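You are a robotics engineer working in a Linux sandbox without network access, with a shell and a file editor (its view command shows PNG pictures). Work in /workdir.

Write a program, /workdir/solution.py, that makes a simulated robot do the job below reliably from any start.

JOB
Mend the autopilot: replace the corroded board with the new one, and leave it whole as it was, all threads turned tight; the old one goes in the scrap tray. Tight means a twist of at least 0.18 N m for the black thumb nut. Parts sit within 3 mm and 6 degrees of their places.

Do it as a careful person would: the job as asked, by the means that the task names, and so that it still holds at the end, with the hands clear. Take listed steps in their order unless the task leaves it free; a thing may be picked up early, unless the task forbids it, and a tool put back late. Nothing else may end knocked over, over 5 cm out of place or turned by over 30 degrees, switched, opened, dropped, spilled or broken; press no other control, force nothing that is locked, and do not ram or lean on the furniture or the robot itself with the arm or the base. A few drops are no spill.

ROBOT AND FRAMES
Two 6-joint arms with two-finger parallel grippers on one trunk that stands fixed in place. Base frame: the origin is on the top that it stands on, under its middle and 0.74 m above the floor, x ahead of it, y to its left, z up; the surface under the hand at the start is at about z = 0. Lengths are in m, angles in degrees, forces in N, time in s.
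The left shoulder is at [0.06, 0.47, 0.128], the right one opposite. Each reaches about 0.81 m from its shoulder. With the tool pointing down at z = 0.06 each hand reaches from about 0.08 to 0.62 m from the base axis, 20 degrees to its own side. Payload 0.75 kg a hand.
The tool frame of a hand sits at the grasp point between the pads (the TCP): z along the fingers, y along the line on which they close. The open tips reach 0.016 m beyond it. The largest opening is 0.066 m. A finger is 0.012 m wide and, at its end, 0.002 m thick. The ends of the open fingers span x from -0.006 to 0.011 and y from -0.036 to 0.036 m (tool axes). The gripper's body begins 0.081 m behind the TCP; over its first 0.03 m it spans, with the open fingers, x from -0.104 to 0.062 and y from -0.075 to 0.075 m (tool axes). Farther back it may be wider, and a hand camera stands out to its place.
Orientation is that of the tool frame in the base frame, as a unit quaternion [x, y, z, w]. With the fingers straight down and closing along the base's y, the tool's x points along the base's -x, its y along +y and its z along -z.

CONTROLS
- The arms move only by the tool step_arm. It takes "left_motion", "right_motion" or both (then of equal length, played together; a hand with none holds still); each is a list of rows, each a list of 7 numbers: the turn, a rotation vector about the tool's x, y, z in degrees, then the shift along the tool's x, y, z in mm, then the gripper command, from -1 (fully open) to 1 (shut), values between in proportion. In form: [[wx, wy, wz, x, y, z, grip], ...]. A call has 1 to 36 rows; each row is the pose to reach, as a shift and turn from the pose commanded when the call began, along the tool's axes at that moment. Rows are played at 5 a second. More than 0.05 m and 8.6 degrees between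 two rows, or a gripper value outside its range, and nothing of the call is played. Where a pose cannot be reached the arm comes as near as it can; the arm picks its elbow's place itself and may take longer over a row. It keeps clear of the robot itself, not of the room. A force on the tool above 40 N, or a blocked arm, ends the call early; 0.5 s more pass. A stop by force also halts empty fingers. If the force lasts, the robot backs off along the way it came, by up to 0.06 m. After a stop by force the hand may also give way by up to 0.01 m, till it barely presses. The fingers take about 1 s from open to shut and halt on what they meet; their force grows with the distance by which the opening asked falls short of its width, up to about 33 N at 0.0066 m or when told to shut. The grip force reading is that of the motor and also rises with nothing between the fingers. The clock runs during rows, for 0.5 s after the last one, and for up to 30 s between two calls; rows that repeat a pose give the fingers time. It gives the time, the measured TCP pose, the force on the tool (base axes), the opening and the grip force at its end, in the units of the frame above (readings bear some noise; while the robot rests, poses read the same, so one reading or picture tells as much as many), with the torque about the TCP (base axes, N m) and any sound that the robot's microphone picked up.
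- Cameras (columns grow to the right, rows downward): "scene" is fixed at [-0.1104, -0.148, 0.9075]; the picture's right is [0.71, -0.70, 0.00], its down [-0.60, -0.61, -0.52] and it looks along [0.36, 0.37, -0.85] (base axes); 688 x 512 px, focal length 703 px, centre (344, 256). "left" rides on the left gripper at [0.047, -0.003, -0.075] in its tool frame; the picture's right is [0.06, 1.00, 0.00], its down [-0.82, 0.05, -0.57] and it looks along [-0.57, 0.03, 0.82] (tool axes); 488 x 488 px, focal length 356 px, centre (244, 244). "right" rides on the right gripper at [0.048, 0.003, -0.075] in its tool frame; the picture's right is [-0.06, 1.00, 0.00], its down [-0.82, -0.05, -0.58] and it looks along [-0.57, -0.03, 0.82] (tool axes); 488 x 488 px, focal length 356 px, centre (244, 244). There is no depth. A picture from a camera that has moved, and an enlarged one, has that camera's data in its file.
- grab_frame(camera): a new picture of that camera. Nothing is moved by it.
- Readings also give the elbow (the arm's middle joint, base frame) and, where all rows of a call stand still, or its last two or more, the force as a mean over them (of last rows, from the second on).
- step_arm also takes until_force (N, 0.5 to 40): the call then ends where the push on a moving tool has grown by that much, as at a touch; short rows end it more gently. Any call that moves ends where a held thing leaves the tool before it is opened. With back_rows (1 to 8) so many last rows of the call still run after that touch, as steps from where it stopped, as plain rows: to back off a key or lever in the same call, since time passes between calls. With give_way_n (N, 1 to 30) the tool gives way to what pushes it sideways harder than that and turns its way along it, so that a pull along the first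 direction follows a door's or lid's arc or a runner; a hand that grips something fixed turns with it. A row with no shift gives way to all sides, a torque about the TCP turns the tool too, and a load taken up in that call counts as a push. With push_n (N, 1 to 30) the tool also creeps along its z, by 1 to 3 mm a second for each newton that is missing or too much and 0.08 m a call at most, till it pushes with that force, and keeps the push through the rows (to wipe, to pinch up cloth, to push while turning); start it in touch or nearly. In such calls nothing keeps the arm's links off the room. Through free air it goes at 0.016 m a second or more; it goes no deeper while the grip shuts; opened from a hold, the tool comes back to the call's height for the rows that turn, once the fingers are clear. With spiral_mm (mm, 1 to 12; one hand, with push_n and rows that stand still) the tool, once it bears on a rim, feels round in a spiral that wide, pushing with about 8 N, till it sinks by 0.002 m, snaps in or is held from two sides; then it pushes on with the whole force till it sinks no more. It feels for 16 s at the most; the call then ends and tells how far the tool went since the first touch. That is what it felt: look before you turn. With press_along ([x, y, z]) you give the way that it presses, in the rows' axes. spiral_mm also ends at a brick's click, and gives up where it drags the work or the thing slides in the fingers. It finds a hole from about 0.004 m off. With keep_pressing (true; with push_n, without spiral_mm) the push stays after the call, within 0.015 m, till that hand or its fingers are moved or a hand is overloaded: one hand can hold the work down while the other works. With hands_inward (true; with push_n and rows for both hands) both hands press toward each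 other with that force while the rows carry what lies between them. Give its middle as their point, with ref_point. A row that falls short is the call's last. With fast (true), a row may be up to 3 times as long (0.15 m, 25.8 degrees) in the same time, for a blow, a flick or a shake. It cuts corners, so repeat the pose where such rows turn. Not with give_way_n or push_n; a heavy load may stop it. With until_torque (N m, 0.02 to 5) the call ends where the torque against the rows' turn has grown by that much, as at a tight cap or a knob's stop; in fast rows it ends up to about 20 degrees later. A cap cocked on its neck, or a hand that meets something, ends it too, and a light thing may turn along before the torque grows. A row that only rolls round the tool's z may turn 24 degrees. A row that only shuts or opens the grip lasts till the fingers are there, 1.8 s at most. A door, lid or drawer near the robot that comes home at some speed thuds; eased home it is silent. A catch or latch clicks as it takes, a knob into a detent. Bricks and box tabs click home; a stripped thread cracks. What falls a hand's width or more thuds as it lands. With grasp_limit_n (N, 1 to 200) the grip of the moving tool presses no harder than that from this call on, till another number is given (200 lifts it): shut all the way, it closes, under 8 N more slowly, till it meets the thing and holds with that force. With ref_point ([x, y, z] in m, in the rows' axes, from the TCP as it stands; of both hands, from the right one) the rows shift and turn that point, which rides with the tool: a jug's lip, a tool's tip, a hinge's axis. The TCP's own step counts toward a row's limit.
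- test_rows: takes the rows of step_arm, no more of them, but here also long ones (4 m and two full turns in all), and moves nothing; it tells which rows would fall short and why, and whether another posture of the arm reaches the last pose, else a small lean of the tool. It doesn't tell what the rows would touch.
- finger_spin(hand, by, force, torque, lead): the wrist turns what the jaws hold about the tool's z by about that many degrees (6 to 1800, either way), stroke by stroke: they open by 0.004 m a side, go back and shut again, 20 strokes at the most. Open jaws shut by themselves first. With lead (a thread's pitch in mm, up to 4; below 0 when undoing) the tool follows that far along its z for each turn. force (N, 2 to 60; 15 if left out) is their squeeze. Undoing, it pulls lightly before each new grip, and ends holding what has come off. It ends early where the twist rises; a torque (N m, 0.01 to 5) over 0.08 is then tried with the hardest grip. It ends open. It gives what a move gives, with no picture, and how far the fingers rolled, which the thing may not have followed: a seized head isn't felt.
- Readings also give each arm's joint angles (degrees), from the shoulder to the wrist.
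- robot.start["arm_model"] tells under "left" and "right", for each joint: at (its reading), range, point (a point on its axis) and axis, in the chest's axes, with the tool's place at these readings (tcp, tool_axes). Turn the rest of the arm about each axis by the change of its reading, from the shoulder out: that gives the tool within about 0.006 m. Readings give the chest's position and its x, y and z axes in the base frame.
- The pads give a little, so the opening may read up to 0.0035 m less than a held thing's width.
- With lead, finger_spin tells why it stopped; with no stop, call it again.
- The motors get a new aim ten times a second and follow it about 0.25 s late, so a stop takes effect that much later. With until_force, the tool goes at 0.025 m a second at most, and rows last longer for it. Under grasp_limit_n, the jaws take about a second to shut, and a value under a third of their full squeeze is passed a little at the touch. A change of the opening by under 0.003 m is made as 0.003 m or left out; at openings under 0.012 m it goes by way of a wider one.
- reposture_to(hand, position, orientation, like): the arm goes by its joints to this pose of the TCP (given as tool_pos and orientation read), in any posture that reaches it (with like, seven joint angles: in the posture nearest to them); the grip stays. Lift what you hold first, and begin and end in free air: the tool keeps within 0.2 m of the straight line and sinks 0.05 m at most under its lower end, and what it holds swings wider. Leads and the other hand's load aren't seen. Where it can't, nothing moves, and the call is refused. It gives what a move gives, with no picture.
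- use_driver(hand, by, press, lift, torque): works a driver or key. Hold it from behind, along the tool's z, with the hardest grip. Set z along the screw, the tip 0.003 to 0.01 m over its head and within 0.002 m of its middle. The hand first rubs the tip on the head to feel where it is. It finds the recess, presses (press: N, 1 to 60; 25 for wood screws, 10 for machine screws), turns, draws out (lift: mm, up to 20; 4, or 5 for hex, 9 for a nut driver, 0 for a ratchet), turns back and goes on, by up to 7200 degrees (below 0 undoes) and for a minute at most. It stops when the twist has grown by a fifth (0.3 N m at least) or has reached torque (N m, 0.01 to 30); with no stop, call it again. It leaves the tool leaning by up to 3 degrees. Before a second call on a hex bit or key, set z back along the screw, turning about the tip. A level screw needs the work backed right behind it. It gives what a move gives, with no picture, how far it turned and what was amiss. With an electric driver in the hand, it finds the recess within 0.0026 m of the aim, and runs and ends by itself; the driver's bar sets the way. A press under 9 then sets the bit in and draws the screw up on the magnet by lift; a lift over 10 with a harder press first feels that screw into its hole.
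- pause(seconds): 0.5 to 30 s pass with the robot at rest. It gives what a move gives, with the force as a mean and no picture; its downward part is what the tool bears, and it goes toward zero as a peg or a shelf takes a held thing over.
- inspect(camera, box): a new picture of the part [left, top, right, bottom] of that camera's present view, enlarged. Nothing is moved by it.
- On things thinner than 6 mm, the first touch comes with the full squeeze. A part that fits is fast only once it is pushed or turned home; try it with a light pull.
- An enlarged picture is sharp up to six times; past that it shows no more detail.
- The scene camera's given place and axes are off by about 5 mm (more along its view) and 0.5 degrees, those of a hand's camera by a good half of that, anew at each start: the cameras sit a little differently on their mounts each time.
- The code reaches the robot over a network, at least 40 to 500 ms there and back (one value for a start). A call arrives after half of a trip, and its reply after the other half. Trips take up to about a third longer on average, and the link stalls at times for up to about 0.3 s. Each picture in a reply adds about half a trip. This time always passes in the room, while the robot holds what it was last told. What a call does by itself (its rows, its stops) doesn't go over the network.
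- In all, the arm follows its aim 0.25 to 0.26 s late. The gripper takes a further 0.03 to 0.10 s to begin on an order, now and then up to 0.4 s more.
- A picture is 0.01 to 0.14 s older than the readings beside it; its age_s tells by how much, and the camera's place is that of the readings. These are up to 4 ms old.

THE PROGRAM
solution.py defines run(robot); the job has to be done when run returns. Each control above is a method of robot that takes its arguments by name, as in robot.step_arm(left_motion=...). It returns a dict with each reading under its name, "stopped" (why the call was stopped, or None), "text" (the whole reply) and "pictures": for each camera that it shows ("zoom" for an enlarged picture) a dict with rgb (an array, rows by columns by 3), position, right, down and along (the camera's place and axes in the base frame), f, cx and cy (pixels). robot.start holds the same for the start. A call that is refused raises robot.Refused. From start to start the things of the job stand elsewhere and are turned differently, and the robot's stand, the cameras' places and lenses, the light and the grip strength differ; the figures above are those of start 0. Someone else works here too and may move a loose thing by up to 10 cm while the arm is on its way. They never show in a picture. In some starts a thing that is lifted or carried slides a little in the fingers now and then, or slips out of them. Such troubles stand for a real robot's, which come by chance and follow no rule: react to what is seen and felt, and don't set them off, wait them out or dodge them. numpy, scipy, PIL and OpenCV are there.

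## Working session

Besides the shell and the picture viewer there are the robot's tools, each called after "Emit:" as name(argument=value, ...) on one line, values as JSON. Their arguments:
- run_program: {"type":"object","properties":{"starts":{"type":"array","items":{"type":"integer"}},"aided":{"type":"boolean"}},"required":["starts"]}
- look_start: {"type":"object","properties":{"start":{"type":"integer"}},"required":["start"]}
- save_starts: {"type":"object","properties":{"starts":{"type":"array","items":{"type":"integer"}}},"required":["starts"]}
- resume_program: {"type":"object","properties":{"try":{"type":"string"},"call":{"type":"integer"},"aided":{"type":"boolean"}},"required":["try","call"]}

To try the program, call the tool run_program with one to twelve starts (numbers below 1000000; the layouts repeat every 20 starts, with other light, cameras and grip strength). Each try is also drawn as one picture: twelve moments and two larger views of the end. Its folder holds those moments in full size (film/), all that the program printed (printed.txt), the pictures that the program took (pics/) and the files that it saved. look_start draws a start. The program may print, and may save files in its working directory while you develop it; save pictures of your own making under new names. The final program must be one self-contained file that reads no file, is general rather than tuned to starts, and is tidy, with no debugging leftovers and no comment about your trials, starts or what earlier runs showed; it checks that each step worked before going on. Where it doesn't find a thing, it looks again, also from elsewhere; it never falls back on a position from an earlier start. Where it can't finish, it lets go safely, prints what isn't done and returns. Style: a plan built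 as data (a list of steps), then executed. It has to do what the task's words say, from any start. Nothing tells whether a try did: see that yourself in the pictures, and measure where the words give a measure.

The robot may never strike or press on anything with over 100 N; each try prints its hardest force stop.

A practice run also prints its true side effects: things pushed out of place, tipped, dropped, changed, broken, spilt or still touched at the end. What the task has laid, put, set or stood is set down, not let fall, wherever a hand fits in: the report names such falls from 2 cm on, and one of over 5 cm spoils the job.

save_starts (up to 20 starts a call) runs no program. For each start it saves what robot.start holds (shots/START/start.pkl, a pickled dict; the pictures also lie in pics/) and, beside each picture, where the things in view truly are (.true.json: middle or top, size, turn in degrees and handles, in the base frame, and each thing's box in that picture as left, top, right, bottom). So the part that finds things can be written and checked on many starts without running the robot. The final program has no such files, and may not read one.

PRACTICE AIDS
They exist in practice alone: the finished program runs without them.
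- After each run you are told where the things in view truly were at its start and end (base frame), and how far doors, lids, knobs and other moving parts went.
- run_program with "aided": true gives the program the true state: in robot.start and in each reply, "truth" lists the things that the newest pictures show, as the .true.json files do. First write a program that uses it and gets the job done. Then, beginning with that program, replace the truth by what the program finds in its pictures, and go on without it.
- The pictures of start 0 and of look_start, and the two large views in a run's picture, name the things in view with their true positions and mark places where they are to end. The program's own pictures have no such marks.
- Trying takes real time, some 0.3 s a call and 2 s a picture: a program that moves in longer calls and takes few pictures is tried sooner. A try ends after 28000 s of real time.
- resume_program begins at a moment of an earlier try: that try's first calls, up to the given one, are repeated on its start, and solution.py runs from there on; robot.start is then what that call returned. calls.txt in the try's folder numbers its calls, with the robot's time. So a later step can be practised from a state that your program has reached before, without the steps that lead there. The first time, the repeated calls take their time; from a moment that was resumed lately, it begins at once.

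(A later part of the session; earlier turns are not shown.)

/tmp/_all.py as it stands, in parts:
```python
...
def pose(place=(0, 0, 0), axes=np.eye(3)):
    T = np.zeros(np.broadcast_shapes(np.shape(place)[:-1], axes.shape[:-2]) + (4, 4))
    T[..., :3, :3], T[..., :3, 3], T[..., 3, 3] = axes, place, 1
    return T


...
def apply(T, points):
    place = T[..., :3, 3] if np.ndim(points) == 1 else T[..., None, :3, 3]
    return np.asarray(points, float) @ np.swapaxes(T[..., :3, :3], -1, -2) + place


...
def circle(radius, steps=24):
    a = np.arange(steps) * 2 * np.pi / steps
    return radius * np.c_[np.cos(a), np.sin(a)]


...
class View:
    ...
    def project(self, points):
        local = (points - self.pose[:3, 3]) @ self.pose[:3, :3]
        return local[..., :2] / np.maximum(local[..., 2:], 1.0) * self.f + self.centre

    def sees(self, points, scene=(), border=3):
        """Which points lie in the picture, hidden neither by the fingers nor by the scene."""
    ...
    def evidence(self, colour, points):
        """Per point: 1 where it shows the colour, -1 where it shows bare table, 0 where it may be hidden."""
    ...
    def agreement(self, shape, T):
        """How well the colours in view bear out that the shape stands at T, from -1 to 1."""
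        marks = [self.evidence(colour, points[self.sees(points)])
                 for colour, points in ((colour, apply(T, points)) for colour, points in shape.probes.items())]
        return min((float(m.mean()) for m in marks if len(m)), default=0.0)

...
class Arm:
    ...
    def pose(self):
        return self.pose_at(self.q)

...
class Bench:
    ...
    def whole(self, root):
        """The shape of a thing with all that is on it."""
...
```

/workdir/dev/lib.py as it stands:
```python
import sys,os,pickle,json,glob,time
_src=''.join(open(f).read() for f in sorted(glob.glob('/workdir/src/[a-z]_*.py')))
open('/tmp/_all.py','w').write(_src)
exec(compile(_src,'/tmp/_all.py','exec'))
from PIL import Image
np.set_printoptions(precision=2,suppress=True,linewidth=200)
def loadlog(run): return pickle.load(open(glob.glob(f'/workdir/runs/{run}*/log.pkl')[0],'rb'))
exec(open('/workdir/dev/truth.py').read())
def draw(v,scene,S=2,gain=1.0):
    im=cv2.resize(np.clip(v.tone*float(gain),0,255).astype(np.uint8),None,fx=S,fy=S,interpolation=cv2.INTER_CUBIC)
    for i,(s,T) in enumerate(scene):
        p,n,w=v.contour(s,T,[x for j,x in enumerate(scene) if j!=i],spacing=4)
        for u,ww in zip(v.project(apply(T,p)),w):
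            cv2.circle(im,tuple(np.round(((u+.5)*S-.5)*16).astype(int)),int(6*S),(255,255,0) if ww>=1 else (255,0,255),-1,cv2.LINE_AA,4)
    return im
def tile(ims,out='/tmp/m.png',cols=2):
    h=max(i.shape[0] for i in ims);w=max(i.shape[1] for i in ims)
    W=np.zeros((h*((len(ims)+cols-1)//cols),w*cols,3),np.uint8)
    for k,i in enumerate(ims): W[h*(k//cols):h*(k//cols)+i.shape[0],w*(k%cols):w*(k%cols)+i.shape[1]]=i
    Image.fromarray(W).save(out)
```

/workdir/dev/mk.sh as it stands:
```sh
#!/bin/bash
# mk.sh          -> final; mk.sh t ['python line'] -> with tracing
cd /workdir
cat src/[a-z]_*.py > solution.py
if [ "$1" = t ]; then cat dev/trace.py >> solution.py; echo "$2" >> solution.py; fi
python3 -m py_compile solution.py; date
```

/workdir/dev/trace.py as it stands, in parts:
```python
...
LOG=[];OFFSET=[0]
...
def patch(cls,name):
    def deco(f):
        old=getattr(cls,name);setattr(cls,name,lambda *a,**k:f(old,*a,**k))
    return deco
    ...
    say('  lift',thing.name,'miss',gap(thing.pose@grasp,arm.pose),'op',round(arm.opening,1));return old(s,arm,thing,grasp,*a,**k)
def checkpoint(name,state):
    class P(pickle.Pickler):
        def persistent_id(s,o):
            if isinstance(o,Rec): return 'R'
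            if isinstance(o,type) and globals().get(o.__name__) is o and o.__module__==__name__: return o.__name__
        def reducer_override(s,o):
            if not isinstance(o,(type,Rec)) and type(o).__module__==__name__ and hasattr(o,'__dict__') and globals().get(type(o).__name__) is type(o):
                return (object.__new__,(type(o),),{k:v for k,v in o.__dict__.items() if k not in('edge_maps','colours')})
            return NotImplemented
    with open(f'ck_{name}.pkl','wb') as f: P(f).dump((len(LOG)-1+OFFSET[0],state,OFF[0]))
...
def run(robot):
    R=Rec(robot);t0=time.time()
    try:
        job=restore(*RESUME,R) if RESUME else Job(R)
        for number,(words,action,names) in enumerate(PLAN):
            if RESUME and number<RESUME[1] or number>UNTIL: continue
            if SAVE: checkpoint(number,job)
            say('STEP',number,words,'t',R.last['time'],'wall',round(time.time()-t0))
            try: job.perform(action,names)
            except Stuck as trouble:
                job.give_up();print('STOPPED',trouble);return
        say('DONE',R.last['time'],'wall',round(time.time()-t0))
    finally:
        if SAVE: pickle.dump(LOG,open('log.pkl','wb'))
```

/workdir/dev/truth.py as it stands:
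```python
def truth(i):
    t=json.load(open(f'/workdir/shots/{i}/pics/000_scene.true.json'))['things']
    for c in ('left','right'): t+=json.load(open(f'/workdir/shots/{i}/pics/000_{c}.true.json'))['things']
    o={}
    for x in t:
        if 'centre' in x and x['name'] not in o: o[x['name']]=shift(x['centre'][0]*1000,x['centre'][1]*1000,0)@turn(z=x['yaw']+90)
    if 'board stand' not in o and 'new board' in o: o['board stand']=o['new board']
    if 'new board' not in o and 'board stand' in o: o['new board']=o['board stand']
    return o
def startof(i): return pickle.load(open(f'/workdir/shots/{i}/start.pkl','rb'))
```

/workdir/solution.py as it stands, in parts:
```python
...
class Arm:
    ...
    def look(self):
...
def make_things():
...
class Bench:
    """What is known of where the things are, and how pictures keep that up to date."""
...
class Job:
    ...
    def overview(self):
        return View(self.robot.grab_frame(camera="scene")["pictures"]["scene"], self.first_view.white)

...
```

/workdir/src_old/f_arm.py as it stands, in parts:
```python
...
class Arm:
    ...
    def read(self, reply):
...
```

```bash
cd /workdir; head -215 runs/016_start3/printed.txt | cut -c1-190
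```

```text
[0] STEP 0 find the things t 0.0 wall 1
[0]   find autopilot scene True 0.87/269 0.88/274 0.87/266 agr 0.91 [309.9 -13.9   0. ] 0 moved  err [  0.   0. -16.] yaw 0 tilt 0
[0]   find leaflet scene True 0.50/192 0.50/193 0.32/122 agr 0.79 [572.7 -68.7   0. ] 4 moved  err [   0.8   -3.7 -133. ] yaw 3 tilt 0
[0]   find tray scene True 0.87/72 0.87/73 0.26/21 agr 1.00 [149.1 251.2   0. ] -7 moved  err [-3.8  4.1 -0.5] yaw 0 tilt 0
[0]   find stand scene True 0.89/68 0.86/65 0.40/32 agr 0.70 [ 175.3 -230.8    0. ] -25 moved  err [ 0.4 -4.9 -0.5] yaw -0 tilt 0
[3]   find autopilot scene True 0.88/273 0.88/272 0.86/266 agr 0.91 [309.9 -13.6   0. ] 0 moved [0.  0.3 0.1] err [  0.   0. -16.] yaw 0 tilt 0
[3]   find leaflet scene True 0.70/272 0.32/92 0.65/255 agr 1.00 [577.5 -63.5   0. ] 2 moved [ 4.9  5.1 -2.3] 
[3]   find tray scene True 0.89/74 0.89/74 0.29/24 agr 1.00 [149.1 251.2   0. ] -6 moved [-0.   0.   0.5] err [-3.8  3.8 -0.5] yaw 1 tilt 0
[3]   find stand scene True 0.92/70 0.89/68 0.88/66 0.43/34 agr 0.70 [ 175.5 -230.9    0. ] -25 moved [ 0.2 -0.1  0.3] err [ 0.6 -5.3 -0.5] yaw 0 tilt 0
[4]   bearings left True 0.78/193 [ -2.3 -13.1  -2.4   0.8  -0.7  -2.3] at [267.  397.  288.1]
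[5]   bearings right True 0.81/205 [ 2.7 -9.6  1.1  1.5 -1.2 -1.9] at [ 270.8 -420.5  291.2]
[5] STEP 1 undo the left nut and lay it aside t 18.1 wall 22
[6]   choose left nut left lean 0 yaw -90
[8]   bearings left True 0.74/347 [11.6  0.9  0.3  0.3  0.1 -0.1] at [319.   61.7 214.2]
[11]   bearings left True 0.68/382 [ 0.4 -0.2 -0.3  0.1  0.   0.1] at [310.2  63.4 149.5]
[16]   roll -160 twist 0.13 op 26.4 [309.   61.6 124.3] 0.2
[20]   roll -159 twist 0.10 op 27.0 [309.3  61.  125.3] -0.5
[24]   roll -159 twist 0.15 op 26.1 [309.4  62.  126.2] -0.4
[28]   roll -159 twist 0.13 op 26.7 [309.3  62.9 127.5] -0.3
[32]   roll -159 twist 0.13 op 26.7 [309.2  62.3 128.4] 0.1
[36]   roll -159 twist 0.11 op 26.1 [308.9  62.1 129.9] 0.2
[42]   roll -159 twist 0.05 op 27.0 [309.2  61.4 130.3] -0.3
[43]   lift left nut miss [-0.6 -0.4  0.7 -0.3 -0.  -0. ] op 27.0
[46]   hold left nut 0.68/78 [-0.1 -0.  -0.1 -0.1  0.7 -0. ] err [-1.1 -0.5  1.8] yaw -70 tilt 1
[46]   bearings left True 0.71/112 [-0.1 -0.2 -0.5 -0.1  0.   0.1] at [129.4 -59.2  62.3]
[49]   lower from [ 0.7 -0.1 46.3 -0.3 -0.1 -0.2] to [-0.4 -1.1  0.9 -0.5  0.1 -0.2] push 10.1
[52] STEP 2 undo the right nut and lay it aside t 147.4 wall 109
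[53]   choose right nut right lean 0 yaw 90
[56]   bearings right True 0.77/347 [-13.6   3.1  -3.3   0.4  -0.   -0.2] at [298.3 -86.  208.4]
[59]   bearings right True 0.71/375 [ 0.1  0.4  0.   0.1 -0.1 -0. ] at [309.6 -89.7 149.8]
[64]   roll -160 twist 0.10 op 26.1 [310.6 -89.6 124.9] 0.4
[68]   roll -159 twist 0.13 op 26.7 [311.6 -89.  126. ] 1.2
[72]   roll -159 twist 0.09 op 26.7 [311.6 -88.9 127.1] -0.7
[76]   roll -159 twist 0.08 op 26.1 [311.2 -89.4 127.8] 0.6
[80]   roll -159 twist 0.14 op 27.0 [310.  -90.  127.8] -0.2
[84]   roll -159 twist 0.10 op 26.1 [310.1 -90.2 128.9] -0.4
[90]   roll -159 twist 0.08 op 26.7 [309.4 -90.2 129.8] -0.4
[91]   lift right nut miss [-1.3 -0.7  3.4 -0.3  0.3  0. ] op 26.7
[94]   hold right nut 0.70/80 [ 0.8  0.  -3.   0.1  2.  -0. ] err [-0.2 -1.9  0. ] yaw -68 tilt 0
[94]   bearings right False  [0. 0. 0. 0. 0. 0.] at [159.5  32.4  69. ]
[96]   lower from [ 0.8  0.5 45.1  0.   0.2 -0.3] to [0.3 0.2 0.  0.  0.2 0.1] push 9.5
[99] STEP 3 lift off the cover t 275.4 wall 206
[100]   choose cover left lean 20 yaw -90
[104]   bearings left True 0.76/233 [ 0.2  0.   0.  -0.  -0.1  0. ] at [313.3  16.5 209.4]
[107]   bearings left True 0.77/257 [ 0.1  0.2  0.1 -0.  -0.   0. ] at [309.6 -12.7 151.8]
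[109]   lift cover miss [-1.1 -0.7  0.1 -0.2 -0.1 -0. ] op 13.6
[112]   hold cover 0.67/246 [ 0.3 -0.3  0.1  0.2 -0.1 -0.1] err [-2.4  0.2 -1.1] yaw -0 tilt 0
[112]   bearings left True 0.66/64 [ 0.5 -0.   0.6 -0.1 -0.1  0.1] at [370.8 328.1 156.8]
[115]   lower from [-0.6  0.  43.7  0.  -0.1 -0.3] to [ 0.4  0.3 -0.9 -0.2 -0.1 -0.1] push 9.5
[118] STEP 4 lift off the bar t 328.6 wall 241
[119]   choose bar right lean 10 yaw 90
[123]   bearings right True 0.81/618 [-0.  -0.2  0.3  0.1  0.  -0. ] at [311.  -25.9 194.4]
[126]   bearings right True 0.78/680 [-0.4  0.1 -0.5 -0.   0.1  0.1] at [310.2 -12.2 131.7]
[128]   lift bar miss [-1.2 -0.5 -1.8 -0.3  0.2  0.3] op 14.8
[131]   hold bar 0.79/312 [-0.3  0.1  0.4 -0.   0.6  0.2] err [ 1.3  1.1 -0.1] yaw 1 tilt 0
[131]   bearings right False  [ 0.  0.  0. -0. -0. -0.] at [ 400.2 -269.7   65.2]
[134]   lower from [-0.3  0.  45.   0.1 -0.2 -0. ] to [ 0.8 -0.1  0.   0.3 -0.4 -0.4] push 13.0
[137] STEP 5 pick out the corroded board t 375.3 wall 271
[138]   choose old board left lean 15 yaw 0
[142]   bearings left True 0.76/521 [-0.1 -0.1 -0.3  0.2 -0.6 -0.3] at [286.2 -15.2 175.8]
[142] STEP 6 put the corroded board in the tray t 390.6 wall 281
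[143]   choose old board left lean 15 yaw 0
[144]   bearings left True 0.76/521 [-0.2 -0.1 -0.  -0.  -0.1 -0. ] at [286.1 -15.3 175.7]
[147]   bearings left True 0.70/461 [ 0.6  0.8 -0.   0.  -0.1  0.1] at [311.9 -11.5 114.5]
[149]   lift old board miss [ 0.8  0.3 -1.5 -0.1  0.1 -0. ] op 11.0
[150]     ! ['heard: pop']
[153]   hold old board 0.71/140 [-1.1  0.2  1.6 -0.2 -1.1 -0.1] err [-1.9 -2.2 -0.1] yaw 0 tilt 0
[153]   find tray left True 0.80/108 0.50/68 0.32/52 0.32/50 agr 1.00 [152.4 245.7   0. ] -7 moved [ 3.3 -5.5 -0.5] err [-0.5 -1.6 -0.5] yaw 0 tilt 0
[156]     ! ['stopped in row 14 (left hand): the force on the tool changed by as much as was asked; the commanded pose now l']
[156]   lower from [ 0.   0.4 45.8 -0.2 -0.3 -0.1] to [ 0.5 -0.4 -0.2 -0.6 -0.1  0.3] push 2.3
[159] STEP 7 see which way round the new board stands t 433.1 wall 312
[160]   choose new board right lean 15 yaw -25
[164]   find stand right True 0.85/197 0.85/197 0.85/197 0.19/50 agr 1.00 [ 176.6 -226.1    0. ] -24 moved [1.1 4.8 0.4] err [ 1.7 -0.4 -0.5] yaw 1 tilt 0
[164] STEP 8 plug in the new board t 447.1 wall 322
[165]   choose new board right lean 15 yaw -24
[166]   find stand right True 0.85/197 0.85/197 0.67/153 0.19/44 agr 1.00 [ 176.7 -225.8    0. ] -24 moved [ 0.1  0.3 -0.1] err [ 1.8 -0.2 -0.5] yaw 1 tilt 0
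[169]   find stand right True 0.81/247 0.81/247 0.66/184 0.15/53 agr 1.00 [ 176.4 -226.1    0. ] -24 moved [-0.3 -0.3  0. ] err [ 1.5 -0.5 -0.5] yaw 1 tilt 0
[171]   lift new board miss [-0.  -0.8  0.3  0.2  0.1 -0.6] op 11.0
[174]   hold new board 0.71/134 [ 0.4  0.2  0.1 -0.2 -0.  -0.3] err [ 0.8  0.  -1.2] yaw 1 tilt 0
[174]   bearings right True 0.75/400 [-0.   0.   0.4  0.1 -0.3 -0.1] at [310.3 -12.4 167.4]
[176]   hold new board 0.75/143 [ 1.2  0.1 -1.3  0.   0.9  0.1] err [-1.3  0.4  0.2] yaw 0 tilt 0
[176]   bearings right True 0.74/385 [ 0.2 -0.  -0.1  0.  -0.2  0. ] at [311.2 -13.5 112.4]
[178]     ! ['stopped in row 9 (right hand): the force on the tool changed by as much as was asked; the commanded pose now l']
[178]   lower from [ 0.1  0.2 23.3  0.2  0.2 -0. ] to [-0.2  0.9  7.3  0.6 -0.5  0.5] push -0.2
[180]   hold new board 0.75/139 [ 0.8 -1.1 -0.3  1.   0.8 -0.3] err [-1.  -0.3 -0.2] yaw 1 tilt 1
[184]   lower from [ 0.  -0.4 23.4  0.1  0.  -0.2] to [ 0.9  0.9  9.5  0.9 -0.6 -0.2] push 14.7
[186]   hold new board 0.74/135 [ 0.2 -0.4 -0.1  0.5  0.2  0.1] err [-0.4 -0.5 -0.3] yaw 0 tilt 1
[189]   lower from [ 0.   0.1 21.9 -0.2 -0.2 -0.1] to [ 1.8  0.3  1.4 -0.1 -0.7 -0.1] push 11.3
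[190]   press 14 [-0.9, -1.2, 11.6] [-0.1 -0.9 -0.2  0.  -0.1 -0.1]
[191]   press 20 [3.6, 5.6, 18.9] [ 0.  -0.5 -0.1  0.   0.  -0.1]
[192]     ! ['heard: snap']
[192]   press 26 [4.3, 9.3, 25.5] [ 0.3 -0.4 -0.8  0.1 -0.2  0.1]
[195] STEP 9 put the bar back t 520.5 wall 378
[196]   find bar scene False 0.47/28 0.42/19 0.39/11 0.54/19
[196]   choose bar right lean 10 yaw 90
[199]   find bar right True 0.85/180 0.73/149 0.80/54 0.48/53 agr 1.00 [ 401.4 -270.8    0. ] 0 moved [ 1.4 -0.8 -0. ] err [1.5 0.8 0. ] yaw -0 tilt 0
[202]   find bar right True 0.80/273 0.72/229 0.80/275 0.41/117 agr 1.00 [ 401.2 -271.1    0. ] 0 moved [-0.2 -0.3  0.1] err [1.3 0.5 0. ] yaw 0 tilt 0
[205]   lift bar miss [-0.2 -1.1 -1.6 -0.4  0.1  0.1] op 14.8
[208]   hold bar 0.81/320 [-0.4  0.  -0.3  0.   0.5  0.1] err [-0.1  0.1  0.3] yaw 0 tilt 0
[208]   bearings right True 0.81/353 [-0.  -0.1  0.2  0.   0.1  0. ] at [310.7 -12.2 160.3]
[210]   hold bar 0.79/308 [-0.3 -0.   0.1 -0.   0.1 -0. ] err [ 0.3  0.7 -0.2] yaw 0 tilt 0
[210]   bearings right True 0.80/358 [ 0.2 -0.1  0.1 -0.  -0.   0. ] at [311.4 -14.  136.8]
[213]   lower from [ 0.3 -0.4 33.8  0.1  0.1  0.3] to [ 0.8  0.1 -0.1  0.2  0.1 -0. ] push 11.7
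[216] STEP 10 put the cover back t 568.9 wall 412
[217]   choose cover left lean 20 yaw -90
[221]   find cover left True 0.77/235 0.79/241 0.47/127 0.67/214 agr 1.00 [369.7 330.5   0. ] 0 moved [-0.3  0.5 -0.3] err [-1.2  1.1  0. ] yaw 1 tilt 0
[224]   find cover left True 0.76/248 0.35/89 0.58/176 0.69/342 agr 1.00 [368.6 357.5   0. ] 0 moved [-1.1 27.   0.1] err [-2.3 28.1 -0. ] yaw 1 tilt 0
[227]   lift cover miss [-0.4 -0.2 -1.2 -0.2  0.3  0.1] op 13.6
[230]   hold cover 0.58/213 [ 0.7 -0.9  0.3  0.5  0.1 -0.1] err [ 0.  28.  -0.8] yaw 0 tilt 1
[230]   bearings left False  [ 0.  0.  0. -0. -0. -0.] at [308.5 -14.7 233.4]
[234]     ! ['stopped in row 18 (left hand): the force on the tool changed by as much as was asked; the commanded pose now l']
[234]   lower from [  0.3   0.2 112.3  -0.2  -0.3   0.4] to [ -6.3 -14.6  61.1  -4.4  -2.2  -1.3] push -4.9
[236]   hold cover 0.20/71 [ 0.  0.  0. -0. -0.  0.] err [-1.2 13.2  5. ] yaw 0 tilt 19
[240]     ! ['stopped in row 17 (left hand): the force on the tool changed by as much as was asked; the commanded pose now l']
[240]   lower from [ -1.3  -1.7 109.3   0.1   0.1  -0.4] to [ 2.3  2.9 49.5 -0.9 -0.6 -0.1] push -3.6
[242]   hold cover 0.23/77 [ 0.  0.  0. -0. -0.  0.] err [-0.9 13.   4.7] yaw -1 tilt 18
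[246]     ! ['stopped in row 18 (left hand): the force on the tool changed by as much as was asked; the commanded pose now l']
[246]   lower from [  1.5   2.2 113.4  -0.3  -0.2   0.2] to [-0.7  1.6 47.6 -0.7 -0.2  0. ] push -4.6
[248]   hold cover 0.19/75 [ 0.  0.  0. -0. -0.  0.] err [-0.2 14.7  3.9] yaw 0 tilt 17
[251]     ! ['stopped in row 18 (left hand): the force on the tool changed by as much as was asked; the commanded pose now l']
[251]   lower from [ -0.   -0.  112.1  -0.1   0.2   0. ] to [ 2.7  2.6 47.  -0.1 -0.2  0.3] push -5.3
[253]   hold cover 0.20/76 [ 0.  0.  0. -0. -0.  0.] err [-0.6 15.2  4.2] yaw 1 tilt 15
[255]     ! ['stopped in row 18 (left hand): the force on the tool changed by as much as was asked; the commanded pose now l']
[255]   lower from [  0.1   0.6 110.5   0.3   0.5  -0.1] to [ 0.4  2.1 47.  -0.1 -0.5 -0.3] push -3.0
  the cover won't go down into its place
[258]   hold cover 0.63/236 [ 25.1   0.7 -14.6  -0.4  14.3   0.3] err [-3.3 32.5  7.2] yaw 0 tilt 15
[258]   bearings left True 0.60/65 [ 0.1 -0.2 -0.2  0.  -0.2 -0. ] at [369.2 330.5 158.9]
[262]   lower from [ 0.4 -0.3 44.5  0.2  0.1 -0.1] to [ 0.3 -0.1 -1.4 -0.4  0.1  0.4] push 5.9
[265]   choose cover left lean 20 yaw -90
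[268]   find cover left True 0.61/175 0.36/101 0.74/192 0.62/173 agr 1.00 [371.4 324.4   0. ] 1 moved [ 1.4 -5.6  0.7] err [-1.4 27.1  0. ] yaw 1 tilt 0
[271]   find cover left True 0.56/186 0.20/57 0.70/184 0.11/33 agr 1.00 [370.1 298.8   0. ] 1 moved [ -1.3 -25.7  -0.1] err [-2.7  1.4 -0. ] yaw 1 tilt 0
[274]   lift cover miss [-0.7 -1.3 -0.2 -0.1 -0.3  0.1] op 13.6
[277]   hold cover 0.69/253 [-0.4 -1.1  0.7  0.7 -0.  -0.1] err [ 0.   0.7 -0.3] yaw 1 tilt 0
[277]   bearings left False  [ 0.  0.  0. -0. -0.  0.] at [309.3 -15.8 235.1]
[280]   lower from [  0.3   0.7 112.5  -0.1  -0.1   0. ] to [-0.6 -0.1  0.3 -0.3 -0.4  0. ] push 3.1
[283] STEP 11 screw the right nut on tight t 753.2 wall 547
[284]   choose right nut right lean 0 yaw 90
[288]   find right nut right True 0.75/50 0.76/51 agr 1.00 [159.  30.   0.] -120 moved [-1. -0. -0.] err [ 0.1 -1.4  0. ] yaw -68 tilt 0
[291]   find right nut right True 0.69/65 0.70/66 agr 1.00 [159.1  30.4   0. ] -120 moved [0.1 0.4 0.2] err [ 0.2 -1.   0. ] yaw -68 tilt 0
[293]   lift right nut miss [-0.6 -2.3 -2.9 -0.7 -0.1 -0.2] op 26.1
[296]   hold right nut 0.66/79 [ 0.5 -0.1 -0.7 -0.1 -0.6  0. ] err [ 1.3 -0.2 -0.2] yaw -69 tilt 0
[296]   bearings right True 0.74/268 [-0.2 -0.2  0.2  0.   0.  -0. ] at [311.9 -90.8 164.9]
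[298]   hold right nut 0.65/77 [-0.4 -0.1  0.6 -0.1  1.  -0. ] err [ 0.8  0.1 -0.8] yaw -69 tilt 1
[298]   bearings right True 0.74/285 [ 0.3  0.2 -0.4 -0.1 -0.  -0.1] at [309.8 -91.6 137.3]
[299]   roll -159 twist 0.09 op 26.1 [310.2 -91.7 136.1] 1.2
[301]   lower from [ 0.6 -0.8 14.8 -0.1 -0.   0.2] to [-0.3  0.2 -1.1 -0.1 -0.1  0.1] push 12.9
[302]   press 5 [1.5, 2.6, 3.4] [ 0.1 -0.  -0.1  0.  -0.  -0. ]
[303]   roll 159 twist -0.14 op 26.1 [311.3 -87.4 124.3] 0.7
[309]   roll 159 twist -0.08 op 26.4 [310.8 -88.  124.1] -0.1
[313]   roll 160 twist -0.07 op 26.7 [310.8 -87.9 123.8] -0.1
[317]   roll 159 twist -0.15 op 26.1 [310.5 -88.7 123.7] 0.2
[321]   roll 159 twist -0.12 op 27.0 [310.4 -89.7 123.6] -0.1
[325]   roll 159 twist -0.08 op 26.1 [310.4 -89.3 123.5] 0.8
[329]     ! ['stopped in row 13 (right hand): the torque grew by the amount asked; the commanded pose is now the measured on']
[329]   roll 108 twist 0.20 op 26.7 [310.4 -89.9 123.6] 2.9
[333]   roll -152 twist -0.20 op 26.7 [310.7 -89.3 123.4] -0.1
[334]   roll -145 twist -0.26 op 26.7 [310.7 -89.3 123.4] 0.4
[338]     ! ['stopped in row 2 (right hand): the torque grew by the amount asked; the commanded pose is now the measured one']
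[338]   roll -154 twist 0.40 op 26.1 [310.1 -89.7 123.4] 1.8
[342]   roll -153 twist -0.35 op 26.1 [310.1 -89.9 123.5] 1.3
[343]   roll -146 twist -0.52 op 26.1 [310.4 -89.4 123.6] -0.2
[347]     ! ['stopped in row 2 (right hand): the torque grew by the amount asked; the commanded pose is now the measured one']
[347]   roll -156 twist 0.36 op 26.1 [310.1 -89.6 123.6] -0.6
[351]   roll -154 twist -0.35 op 26.1 [310.  -89.8 123.6] 1.3
[352]   roll -146 twist -0.46 op 26.1 [310.4 -89.6 123.6] 1.6
[356]     ! ['stopped in row 2 (right hand): the torque grew by the amount asked; the commanded pose is now the measured one']
[356]   roll -155 twist 0.38 op 26.1 [310.3 -89.5 123.4] -0.1
[360]   roll -153 twist -0.41 op 26.1 [310.2 -89.6 123.5] 1.7
[361]   roll -145 twist -0.48 op 26.1 [310.3 -89.5 123.5] 1.2
[365]     ! ['stopped in row 2 (right hand): the torque grew by the amount asked; the commanded pose is now the measured one']
[365]   roll -156 twist 0.39 op 26.1 [309.9 -89.9 123.3] 2.4
[369]   roll -154 twist -0.34 op 26.1 [309.6 -89.9 123.3] -0.4
[370]   roll -146 twist -0.43 op 26.1 [309.8 -89.7 123.2] -0.2
[374]     ! ['stopped in row 2 (right hand): the torque grew by the amount asked; the commanded pose is now the measured one']
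[374]   roll -156 twist 0.39 op 26.4 [309.3 -90.1 123.2] 2.5
[378]   roll -154 twist -0.39 op 26.1 [309.4 -90.  123.2] -0.1
[379]   roll -145 twist -0.50 op 26.1 [309.6 -89.7 123.3] -0.2
[383]     ! ['stopped in row 2 (right hand): the torque grew by the amount asked; the commanded pose is now the measured one']
[383]   roll -156 twist 0.33 op 26.4 [308.8 -90.4 123.4] 2.2
[387]   roll -154 twist -0.37 op 26.1 [309.3 -90.  123.4] 0.5
[388]   roll -146 twist -0.48 op 26.1 [309.5 -89.8 123.4] -0.5
[392]     ! ['stopped in row 2 (right hand): the torque grew by the amount asked; the commanded pose is now the measured one']
[392]   roll -155 twist 0.37 op 26.4 [309.2 -90.1 123.8] 0.0
[396]   roll -154 twist -0.33 op 26.1 [309.8 -89.8 123.8] -0.2
[397]   roll -146 twist -0.49 op 26.1 [310.1 -89.6 124. ] 0.4
[401]     ! ['stopped in row 2 (right hand): the torque grew by the amount asked; the commanded pose is now the measured one']
[401]   roll -153 twist 0.37 op 26.4 [309.1 -90.3 123.8] 3.1
[405]   roll -153 twist -0.39 op 26.1 [309.7 -90.  123.9] 1.4
[406]   roll -146 twist -0.52 op 26.1 [310.  -89.8 124. ] -0.4
[410]     ! ['stopped in row 2 (right hand): the torque grew by the amount asked; the commanded pose is now the measured one']
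[410]   roll -152 twist 0.43 op 26.1 [310.2 -89.9 123.9] 3.1
[414]   roll -154 twist -0.27 op 26.4 [310.4 -89.4 123.9] -0.7
[415]   roll -146 twist -0.48 op 26.1 [310.3 -89.3 123.8] 1.3
[419]     ! ['stopped in row 2 (right hand): the torque grew by the amount asked; the commanded pose is now the measured one']
[419]   roll -155 twist 0.41 op 26.1 [310.4 -89.8 123.8] 2.3
[423]   roll -153 twist -0.31 op 26.1 [310.8 -89.5 123.7] 0.6
[424]   roll -146 twist -0.51 op 26.1 [311.  -89.4 123.6] 0.1
  the right nut doesn't get tight
[427]   choose right nut right lean 0 yaw 90
[430]   bearings right True 0.78/350 [ 0.1 -0.3  0.1 -0.  -0.  -0. ] at [311.4 -90.4 216.4]
[433]   bearings right True 0.72/387 [ 0.  -0.2 -0.2 -0.1  0.  -0.1] at [310.1 -89.5 145.8]
[441]     ! ['stopped in row 2 (right hand): the torque grew by the amount asked; the commanded pose is now the measured one']
[441]   roll -154 twist 0.38 op 26.4 [311.2 -89.2 122.5] 0.4
[445]   roll -153 twist -0.33 op 26.1 [311.5 -89.1 122.4] -0.3
[446]   roll -145 twist -0.46 op 26.1 [311.7 -89.1 122.3] 2.3
[450]     ! ['stopped in row 2 (right hand): the torque grew by the amount asked; the commanded pose is now the measured one']
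[450]   roll -152 twist 0.38 op 26.4 [310.1 -89.6 122. ] 0.2
[454]   roll -153 twist -0.28 op 26.1 [310.5 -89.5 122. ] 1.7
[455]   roll -145 twist -0.46 op 26.1 [310.6 -89.4 122. ] 0.0
[459]     ! ['stopped in row 2 (right hand): the torque grew by the amount asked; the commanded pose is now the measured one']
[459]   roll -153 twist 0.40 op 26.1 [309.8 -89.8 122.2] -0.5
[463]   roll -153 twist -0.25 op 26.1 [309.8 -89.8 122.2] 0.8
[464]   roll -145 twist -0.51 op 26.1 [309.9 -89.6 122.2] -0.3
[468]     ! ['stopped in row 2 (right hand): the torque grew by the amount asked; the commanded pose is now the measured one']
[468]   roll -154 twist 0.41 op 26.4 [309.  -90.2 122.4] -1.6
```

View /workdir/runs/016_start3/film.png

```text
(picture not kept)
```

```bash
cd /workdir; python3 - <<'E'
p='dev/trace.py';s=open(p).read()
s=s.replace("def checkpoint(name,state):","""JOB=[None]
@patch(Arm,'look')
def _(old,s):
    if SAVE: checkpoint(f'look{len(LOG)}',JOB[0])
    return old(s)
@patch(Job,'overview')
def _(old,s):
    if SAVE: checkpoint(f'look{len(LOG)}',JOB[0])
    return old(s)
def checkpoint(name,state):""")
s=s.replace("else Job(R)\n","else Job(R)\n        JOB[0]=job\n")
s=s.replace("if k not in('edge_maps','colours')})","if k not in('edge_maps','colours','tone','logs','maps','frame')})")
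open(p,'w').write(s)
E
cat >> dev/lib.py <<'E'
class Replay:
    class Refused(Exception): pass
    def __init__(s,L,i=1): s.L=L;s.i=i;s.start=L[0][2];s.last=L[0][2]
    def __getattr__(s,n):
        def f(**k):
            m,k0,r=s.L[s.i];assert m==n,(m,n,s.i);s.i+=1;return r
        return f
_L={}
def at(run,n):
    """job state just before picture n of the run"""
    if run not in _L: _L.clear();_L[run]=loadlog(run)
    R=Replay(_L[run],n)
    class U(pickle.Unpickler):
        def persistent_load(s,i): return R if i=='R' else globals()[i]
    _,job,off=U(open(glob.glob(f'/workdir/runs/{run}*/ck_look{n}.pkl')[0],'rb')).load()
    job.off=off;job.cam=_L[run][n][1]['camera'];job.truth=_L[run][n][2].get('truth')
    job.arm=dict(zip(('left','right'),job.arms)).get(job.cam)
    for t in job.bench.things.values():
        f=Bench()[t.name] if False else _FRESH[t.name];t.shape=f.shape;t.grasps=f.grasps
    return job
_FRESH=make_things()
def looks(run): return sorted(int(os.path.basename(f)[7:-4]) for f in glob.glob(f'/workdir/runs/{run}*/ck_look*.pkl'))
def viewof(job): return job.arm.look() if job.arm else job.overview()
E
bash dev/mk.sh t; cat > /tmp/t.py <<'E'
exec(open('/workdir/dev/lib.py').read())
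L=loadlog('016');os.chdir('/workdir/runs/016_start3')
g={'__name__':'sol'};exec(open('/workdir/solution.py').read()+'\nUNTIL=10\n',g)
g['pickle'].dump=lambda *a:None
g['run'](Replay(L))
E
OMP_NUM_THREADS=1 python3 /tmp/t.py | tail -3; ls runs/016_start3 | head -100 | tr '\n' ' '; du -sh runs/016_start3
```

```text
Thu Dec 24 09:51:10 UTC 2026
[277]   bearings left False  [ 0.  0.  0. -0. -0.  0.] at [309.3 -15.8 235.1]
[280]   lower from [  0.3   0.7 112.5  -0.1  -0.1   0. ] to [-0.6 -0.1  0.3 -0.3 -0.4  0. ] push 3.1
[283] DONE 753.2 wall 89
calls.txt ck_0.pkl ck_1.pkl ck_10.pkl ck_11.pkl ck_2.pkl ck_3.pkl ck_4.pkl ck_5.pkl ck_6.pkl ck_7.pkl ck_8.pkl ck_9.pkl ck_look100.pkl ck_look104.pkl ck_look107.pkl ck_look11.pkl ck_look112.pkl ck_look119.pkl ck_look123.pkl ck_look126.pkl ck_look131.pkl ck_look138.pkl ck_look142.pkl ck_look143.pkl ck_look144.pkl ck_look147.pkl ck_look153.pkl ck_look160.pkl ck_look164.pkl ck_look165.pkl ck_look166.pkl ck_look169.pkl ck_look174.pkl ck_look176.pkl ck_look180.pkl ck_look186.pkl ck_look196.pkl ck_look199.pkl ck_look202.pkl ck_look208.pkl ck_look210.pkl ck_look217.pkl ck_look221.pkl ck_look224.pkl ck_look230.pkl ck_look236.pkl ck_look242.pkl ck_look248.pkl ck_look253.pkl ck_look258.pkl ck_look268.pkl ck_look271.pkl ck_look277.pkl ck_look3.pkl ck_look4.pkl ck_look46.pkl ck_look5.pkl ck_look53.pkl ck_look56.pkl ck_look59.pkl ck_look6.pkl ck_look8.pkl ck_look94.pkl film film.png log.pkl pics printed.txt solution.py 62M	runs/016_start3
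```

```bash
cd /workdir; cat > /tmp/t.py <<'E'
exec(open('/workdir/dev/lib.py').read())
ims=[]
for n,name in ((221,'cover'),(224,'cover'),(268,'cover'),(196,'bar'),(174,'autopilot'),(176,'autopilot')):
    j=at('016',n);v=viewof(j);t=j.bench[name];T=t.pose
    sc=[(j.bench.whole(t),T)]
    if j.arm and j.arm.load: sc.append((j.arm.load.shape,j.arm.pose@j.arm.hold))
    im=draw(v,sc,1.3,1.5)
    for c,p in t.shape.probes.items():
        P=apply(T,p);P=P[v.sees(P)];e=v.evidence(c,P)
        for u,k in zip(v.project(P),e): cv2.circle(im,tuple((u*1.3).astype(int)),4,[(255,0,0),(200,200,200),(0,255,0)][k+1],1)
    print(n,v.agreement(t.shape,T));ims.append(im[:640,-640:])
tile(ims,cols=3)
E
OMP_NUM_THREADS=1 python3 /tmp/t.py
```

```text
Traceback (most recent call last):
  File "/tmp/t.py", line 4, in <module>
    j=at('016',n);v=viewof(j);t=j.bench[name];T=t.pose
  File "<string>", line 31, in at
  File "<string>", line 7, in loadlog
EOFError: Ran out of input
```

View /tmp/m.png

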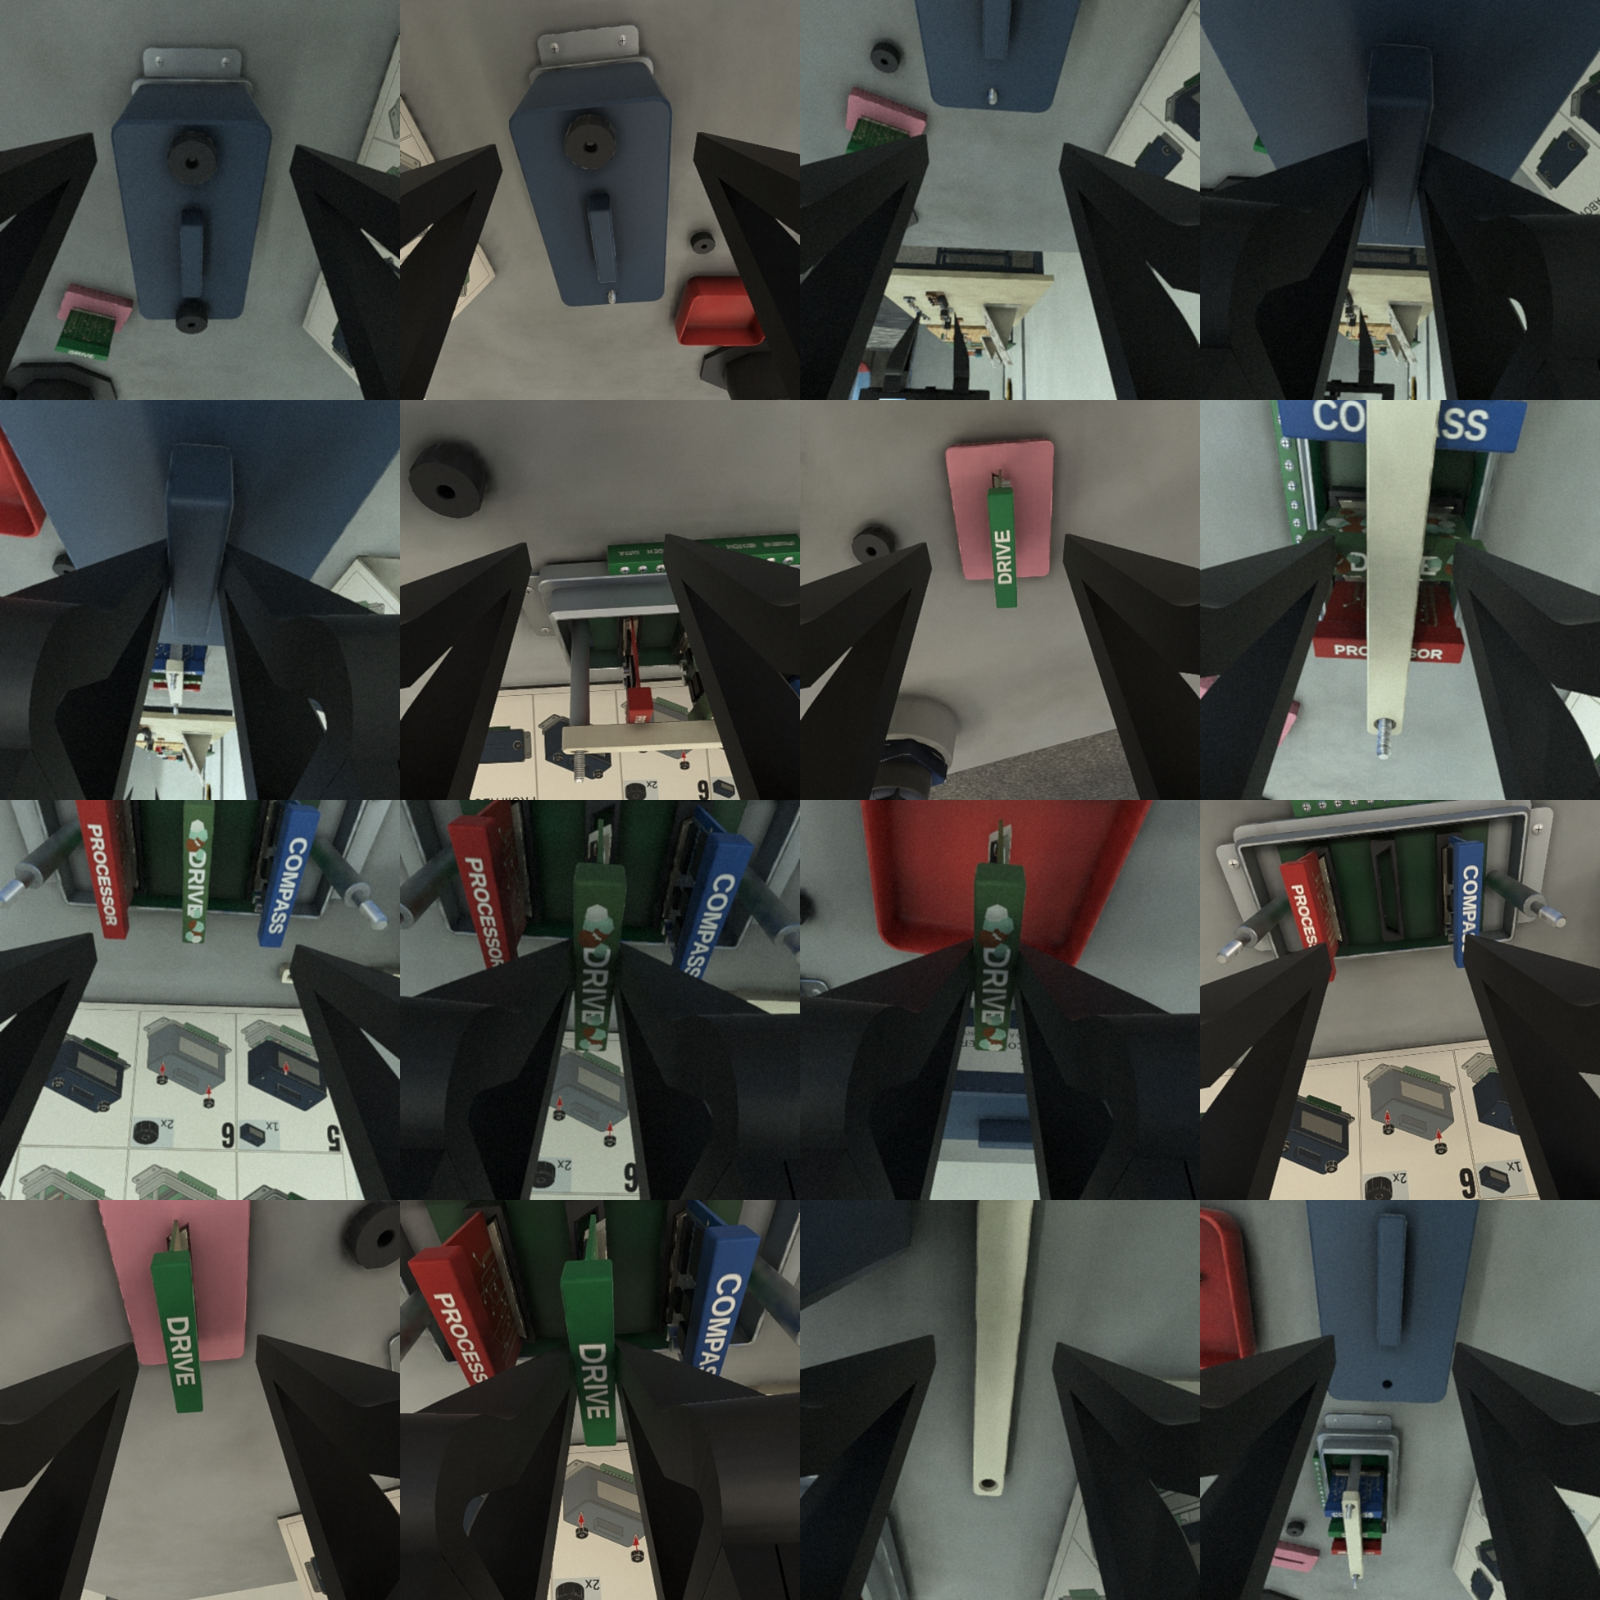

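```bash
cd /workdir; rm /tmp/m.png; ls runs/016_start3/pics | head -12; ls runs/016_start3/pics | wc -l; head -12 runs/016_start3/calls.txt | cut -c1-150; cat runs/016_start3/pics/$(ls runs/016_start3/pics | sed -n 9p) | head -c 600
```

```text
000_left.json
000_left.png
000_right.json
000_right.png
000_scene.json
000_scene.png
005_scene.json
005_scene.png
006_left.json
006_left.png
007_right.json
007_right.png
138
1 12.3 s step_arm
2 18.1 s step_arm
3 18.5 s grab_frame
4 21.3 s grab_frame
5 22.8 s grab_frame
6 24.4 s grab_frame
7 30.9 s step_arm
8 31.3 s grab_frame
9 36.7 s step_arm
10 39.4 s step_arm
11 39.8 s grab_frame
12 43.2 s step_arm
{"position": [0.2659, 0.4576, 0.3653], "right": [0.9978, 0.0661, 0.005], "down": [0.0516, -0.8215, 0.5679], "along": [0.0416, -0.5665, -0.8231], "f": 356.3, "cx": 244.0, "cy": 244.0, "age_s": 0.082}
```

```bash
cd /workdir; python3 - <<'E'
p='dev/lib.py';s=open(p).read()
a=s.index('_L={}');b=s.index('_FRESH=make_things()')
s=s[:a]+'''class OnePic:
    def __init__(s,run,n):
        d=glob.glob(f'/workdir/runs/{run}*')[0]
        calls=[int(l.split()[0]) for l in open(d+'/calls.txt') if 'grab_frame' in l]
        files=[f for f in sorted(glob.glob(d+'/pics/*.png')) if not os.path.basename(f).startswith('000')]
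        own=looks(run);f=files[own.index(n)+len(files)-len(calls)] if len(files)>=len(calls) else files[own.index(n)]
        s.cam=f[:-4].split('_')[-1];s.pic=json.load(open(f[:-4]+'.json'));s.pic['rgb']=np.array(Image.open(f).convert('RGB'));s.dir=d
    def grab_frame(s,camera): assert camera==s.cam;return {'pictures':{camera:s.pic}}
def at(run,n):
    """job state just before picture n of the run"""
    R=OnePic(run,n)
    class U(pickle.Unpickler):
        def persistent_load(s,i): return R if i=='R' else globals()[i]
    _,job,off=U(open(f'{R.dir}/ck_look{n}.pkl','rb')).load()
    job.off=off;job.cam=R.cam
    job.arm=dict(zip(('left','right'),job.arms)).get(job.cam)
    for t in job.bench.things.values():
        f=_FRESH[t.name];t.shape=f.shape;t.grasps=f.grasps
    return job
'''+s[b:]
open(p,'w').write(s)
E
OMP_NUM_THREADS=1 python3 /tmp/t.py
```

```text
221 0.4166666666666667
224 0.9130434782608695
268 1.0
196 1.0
174 -1.0
176 -0.875
```

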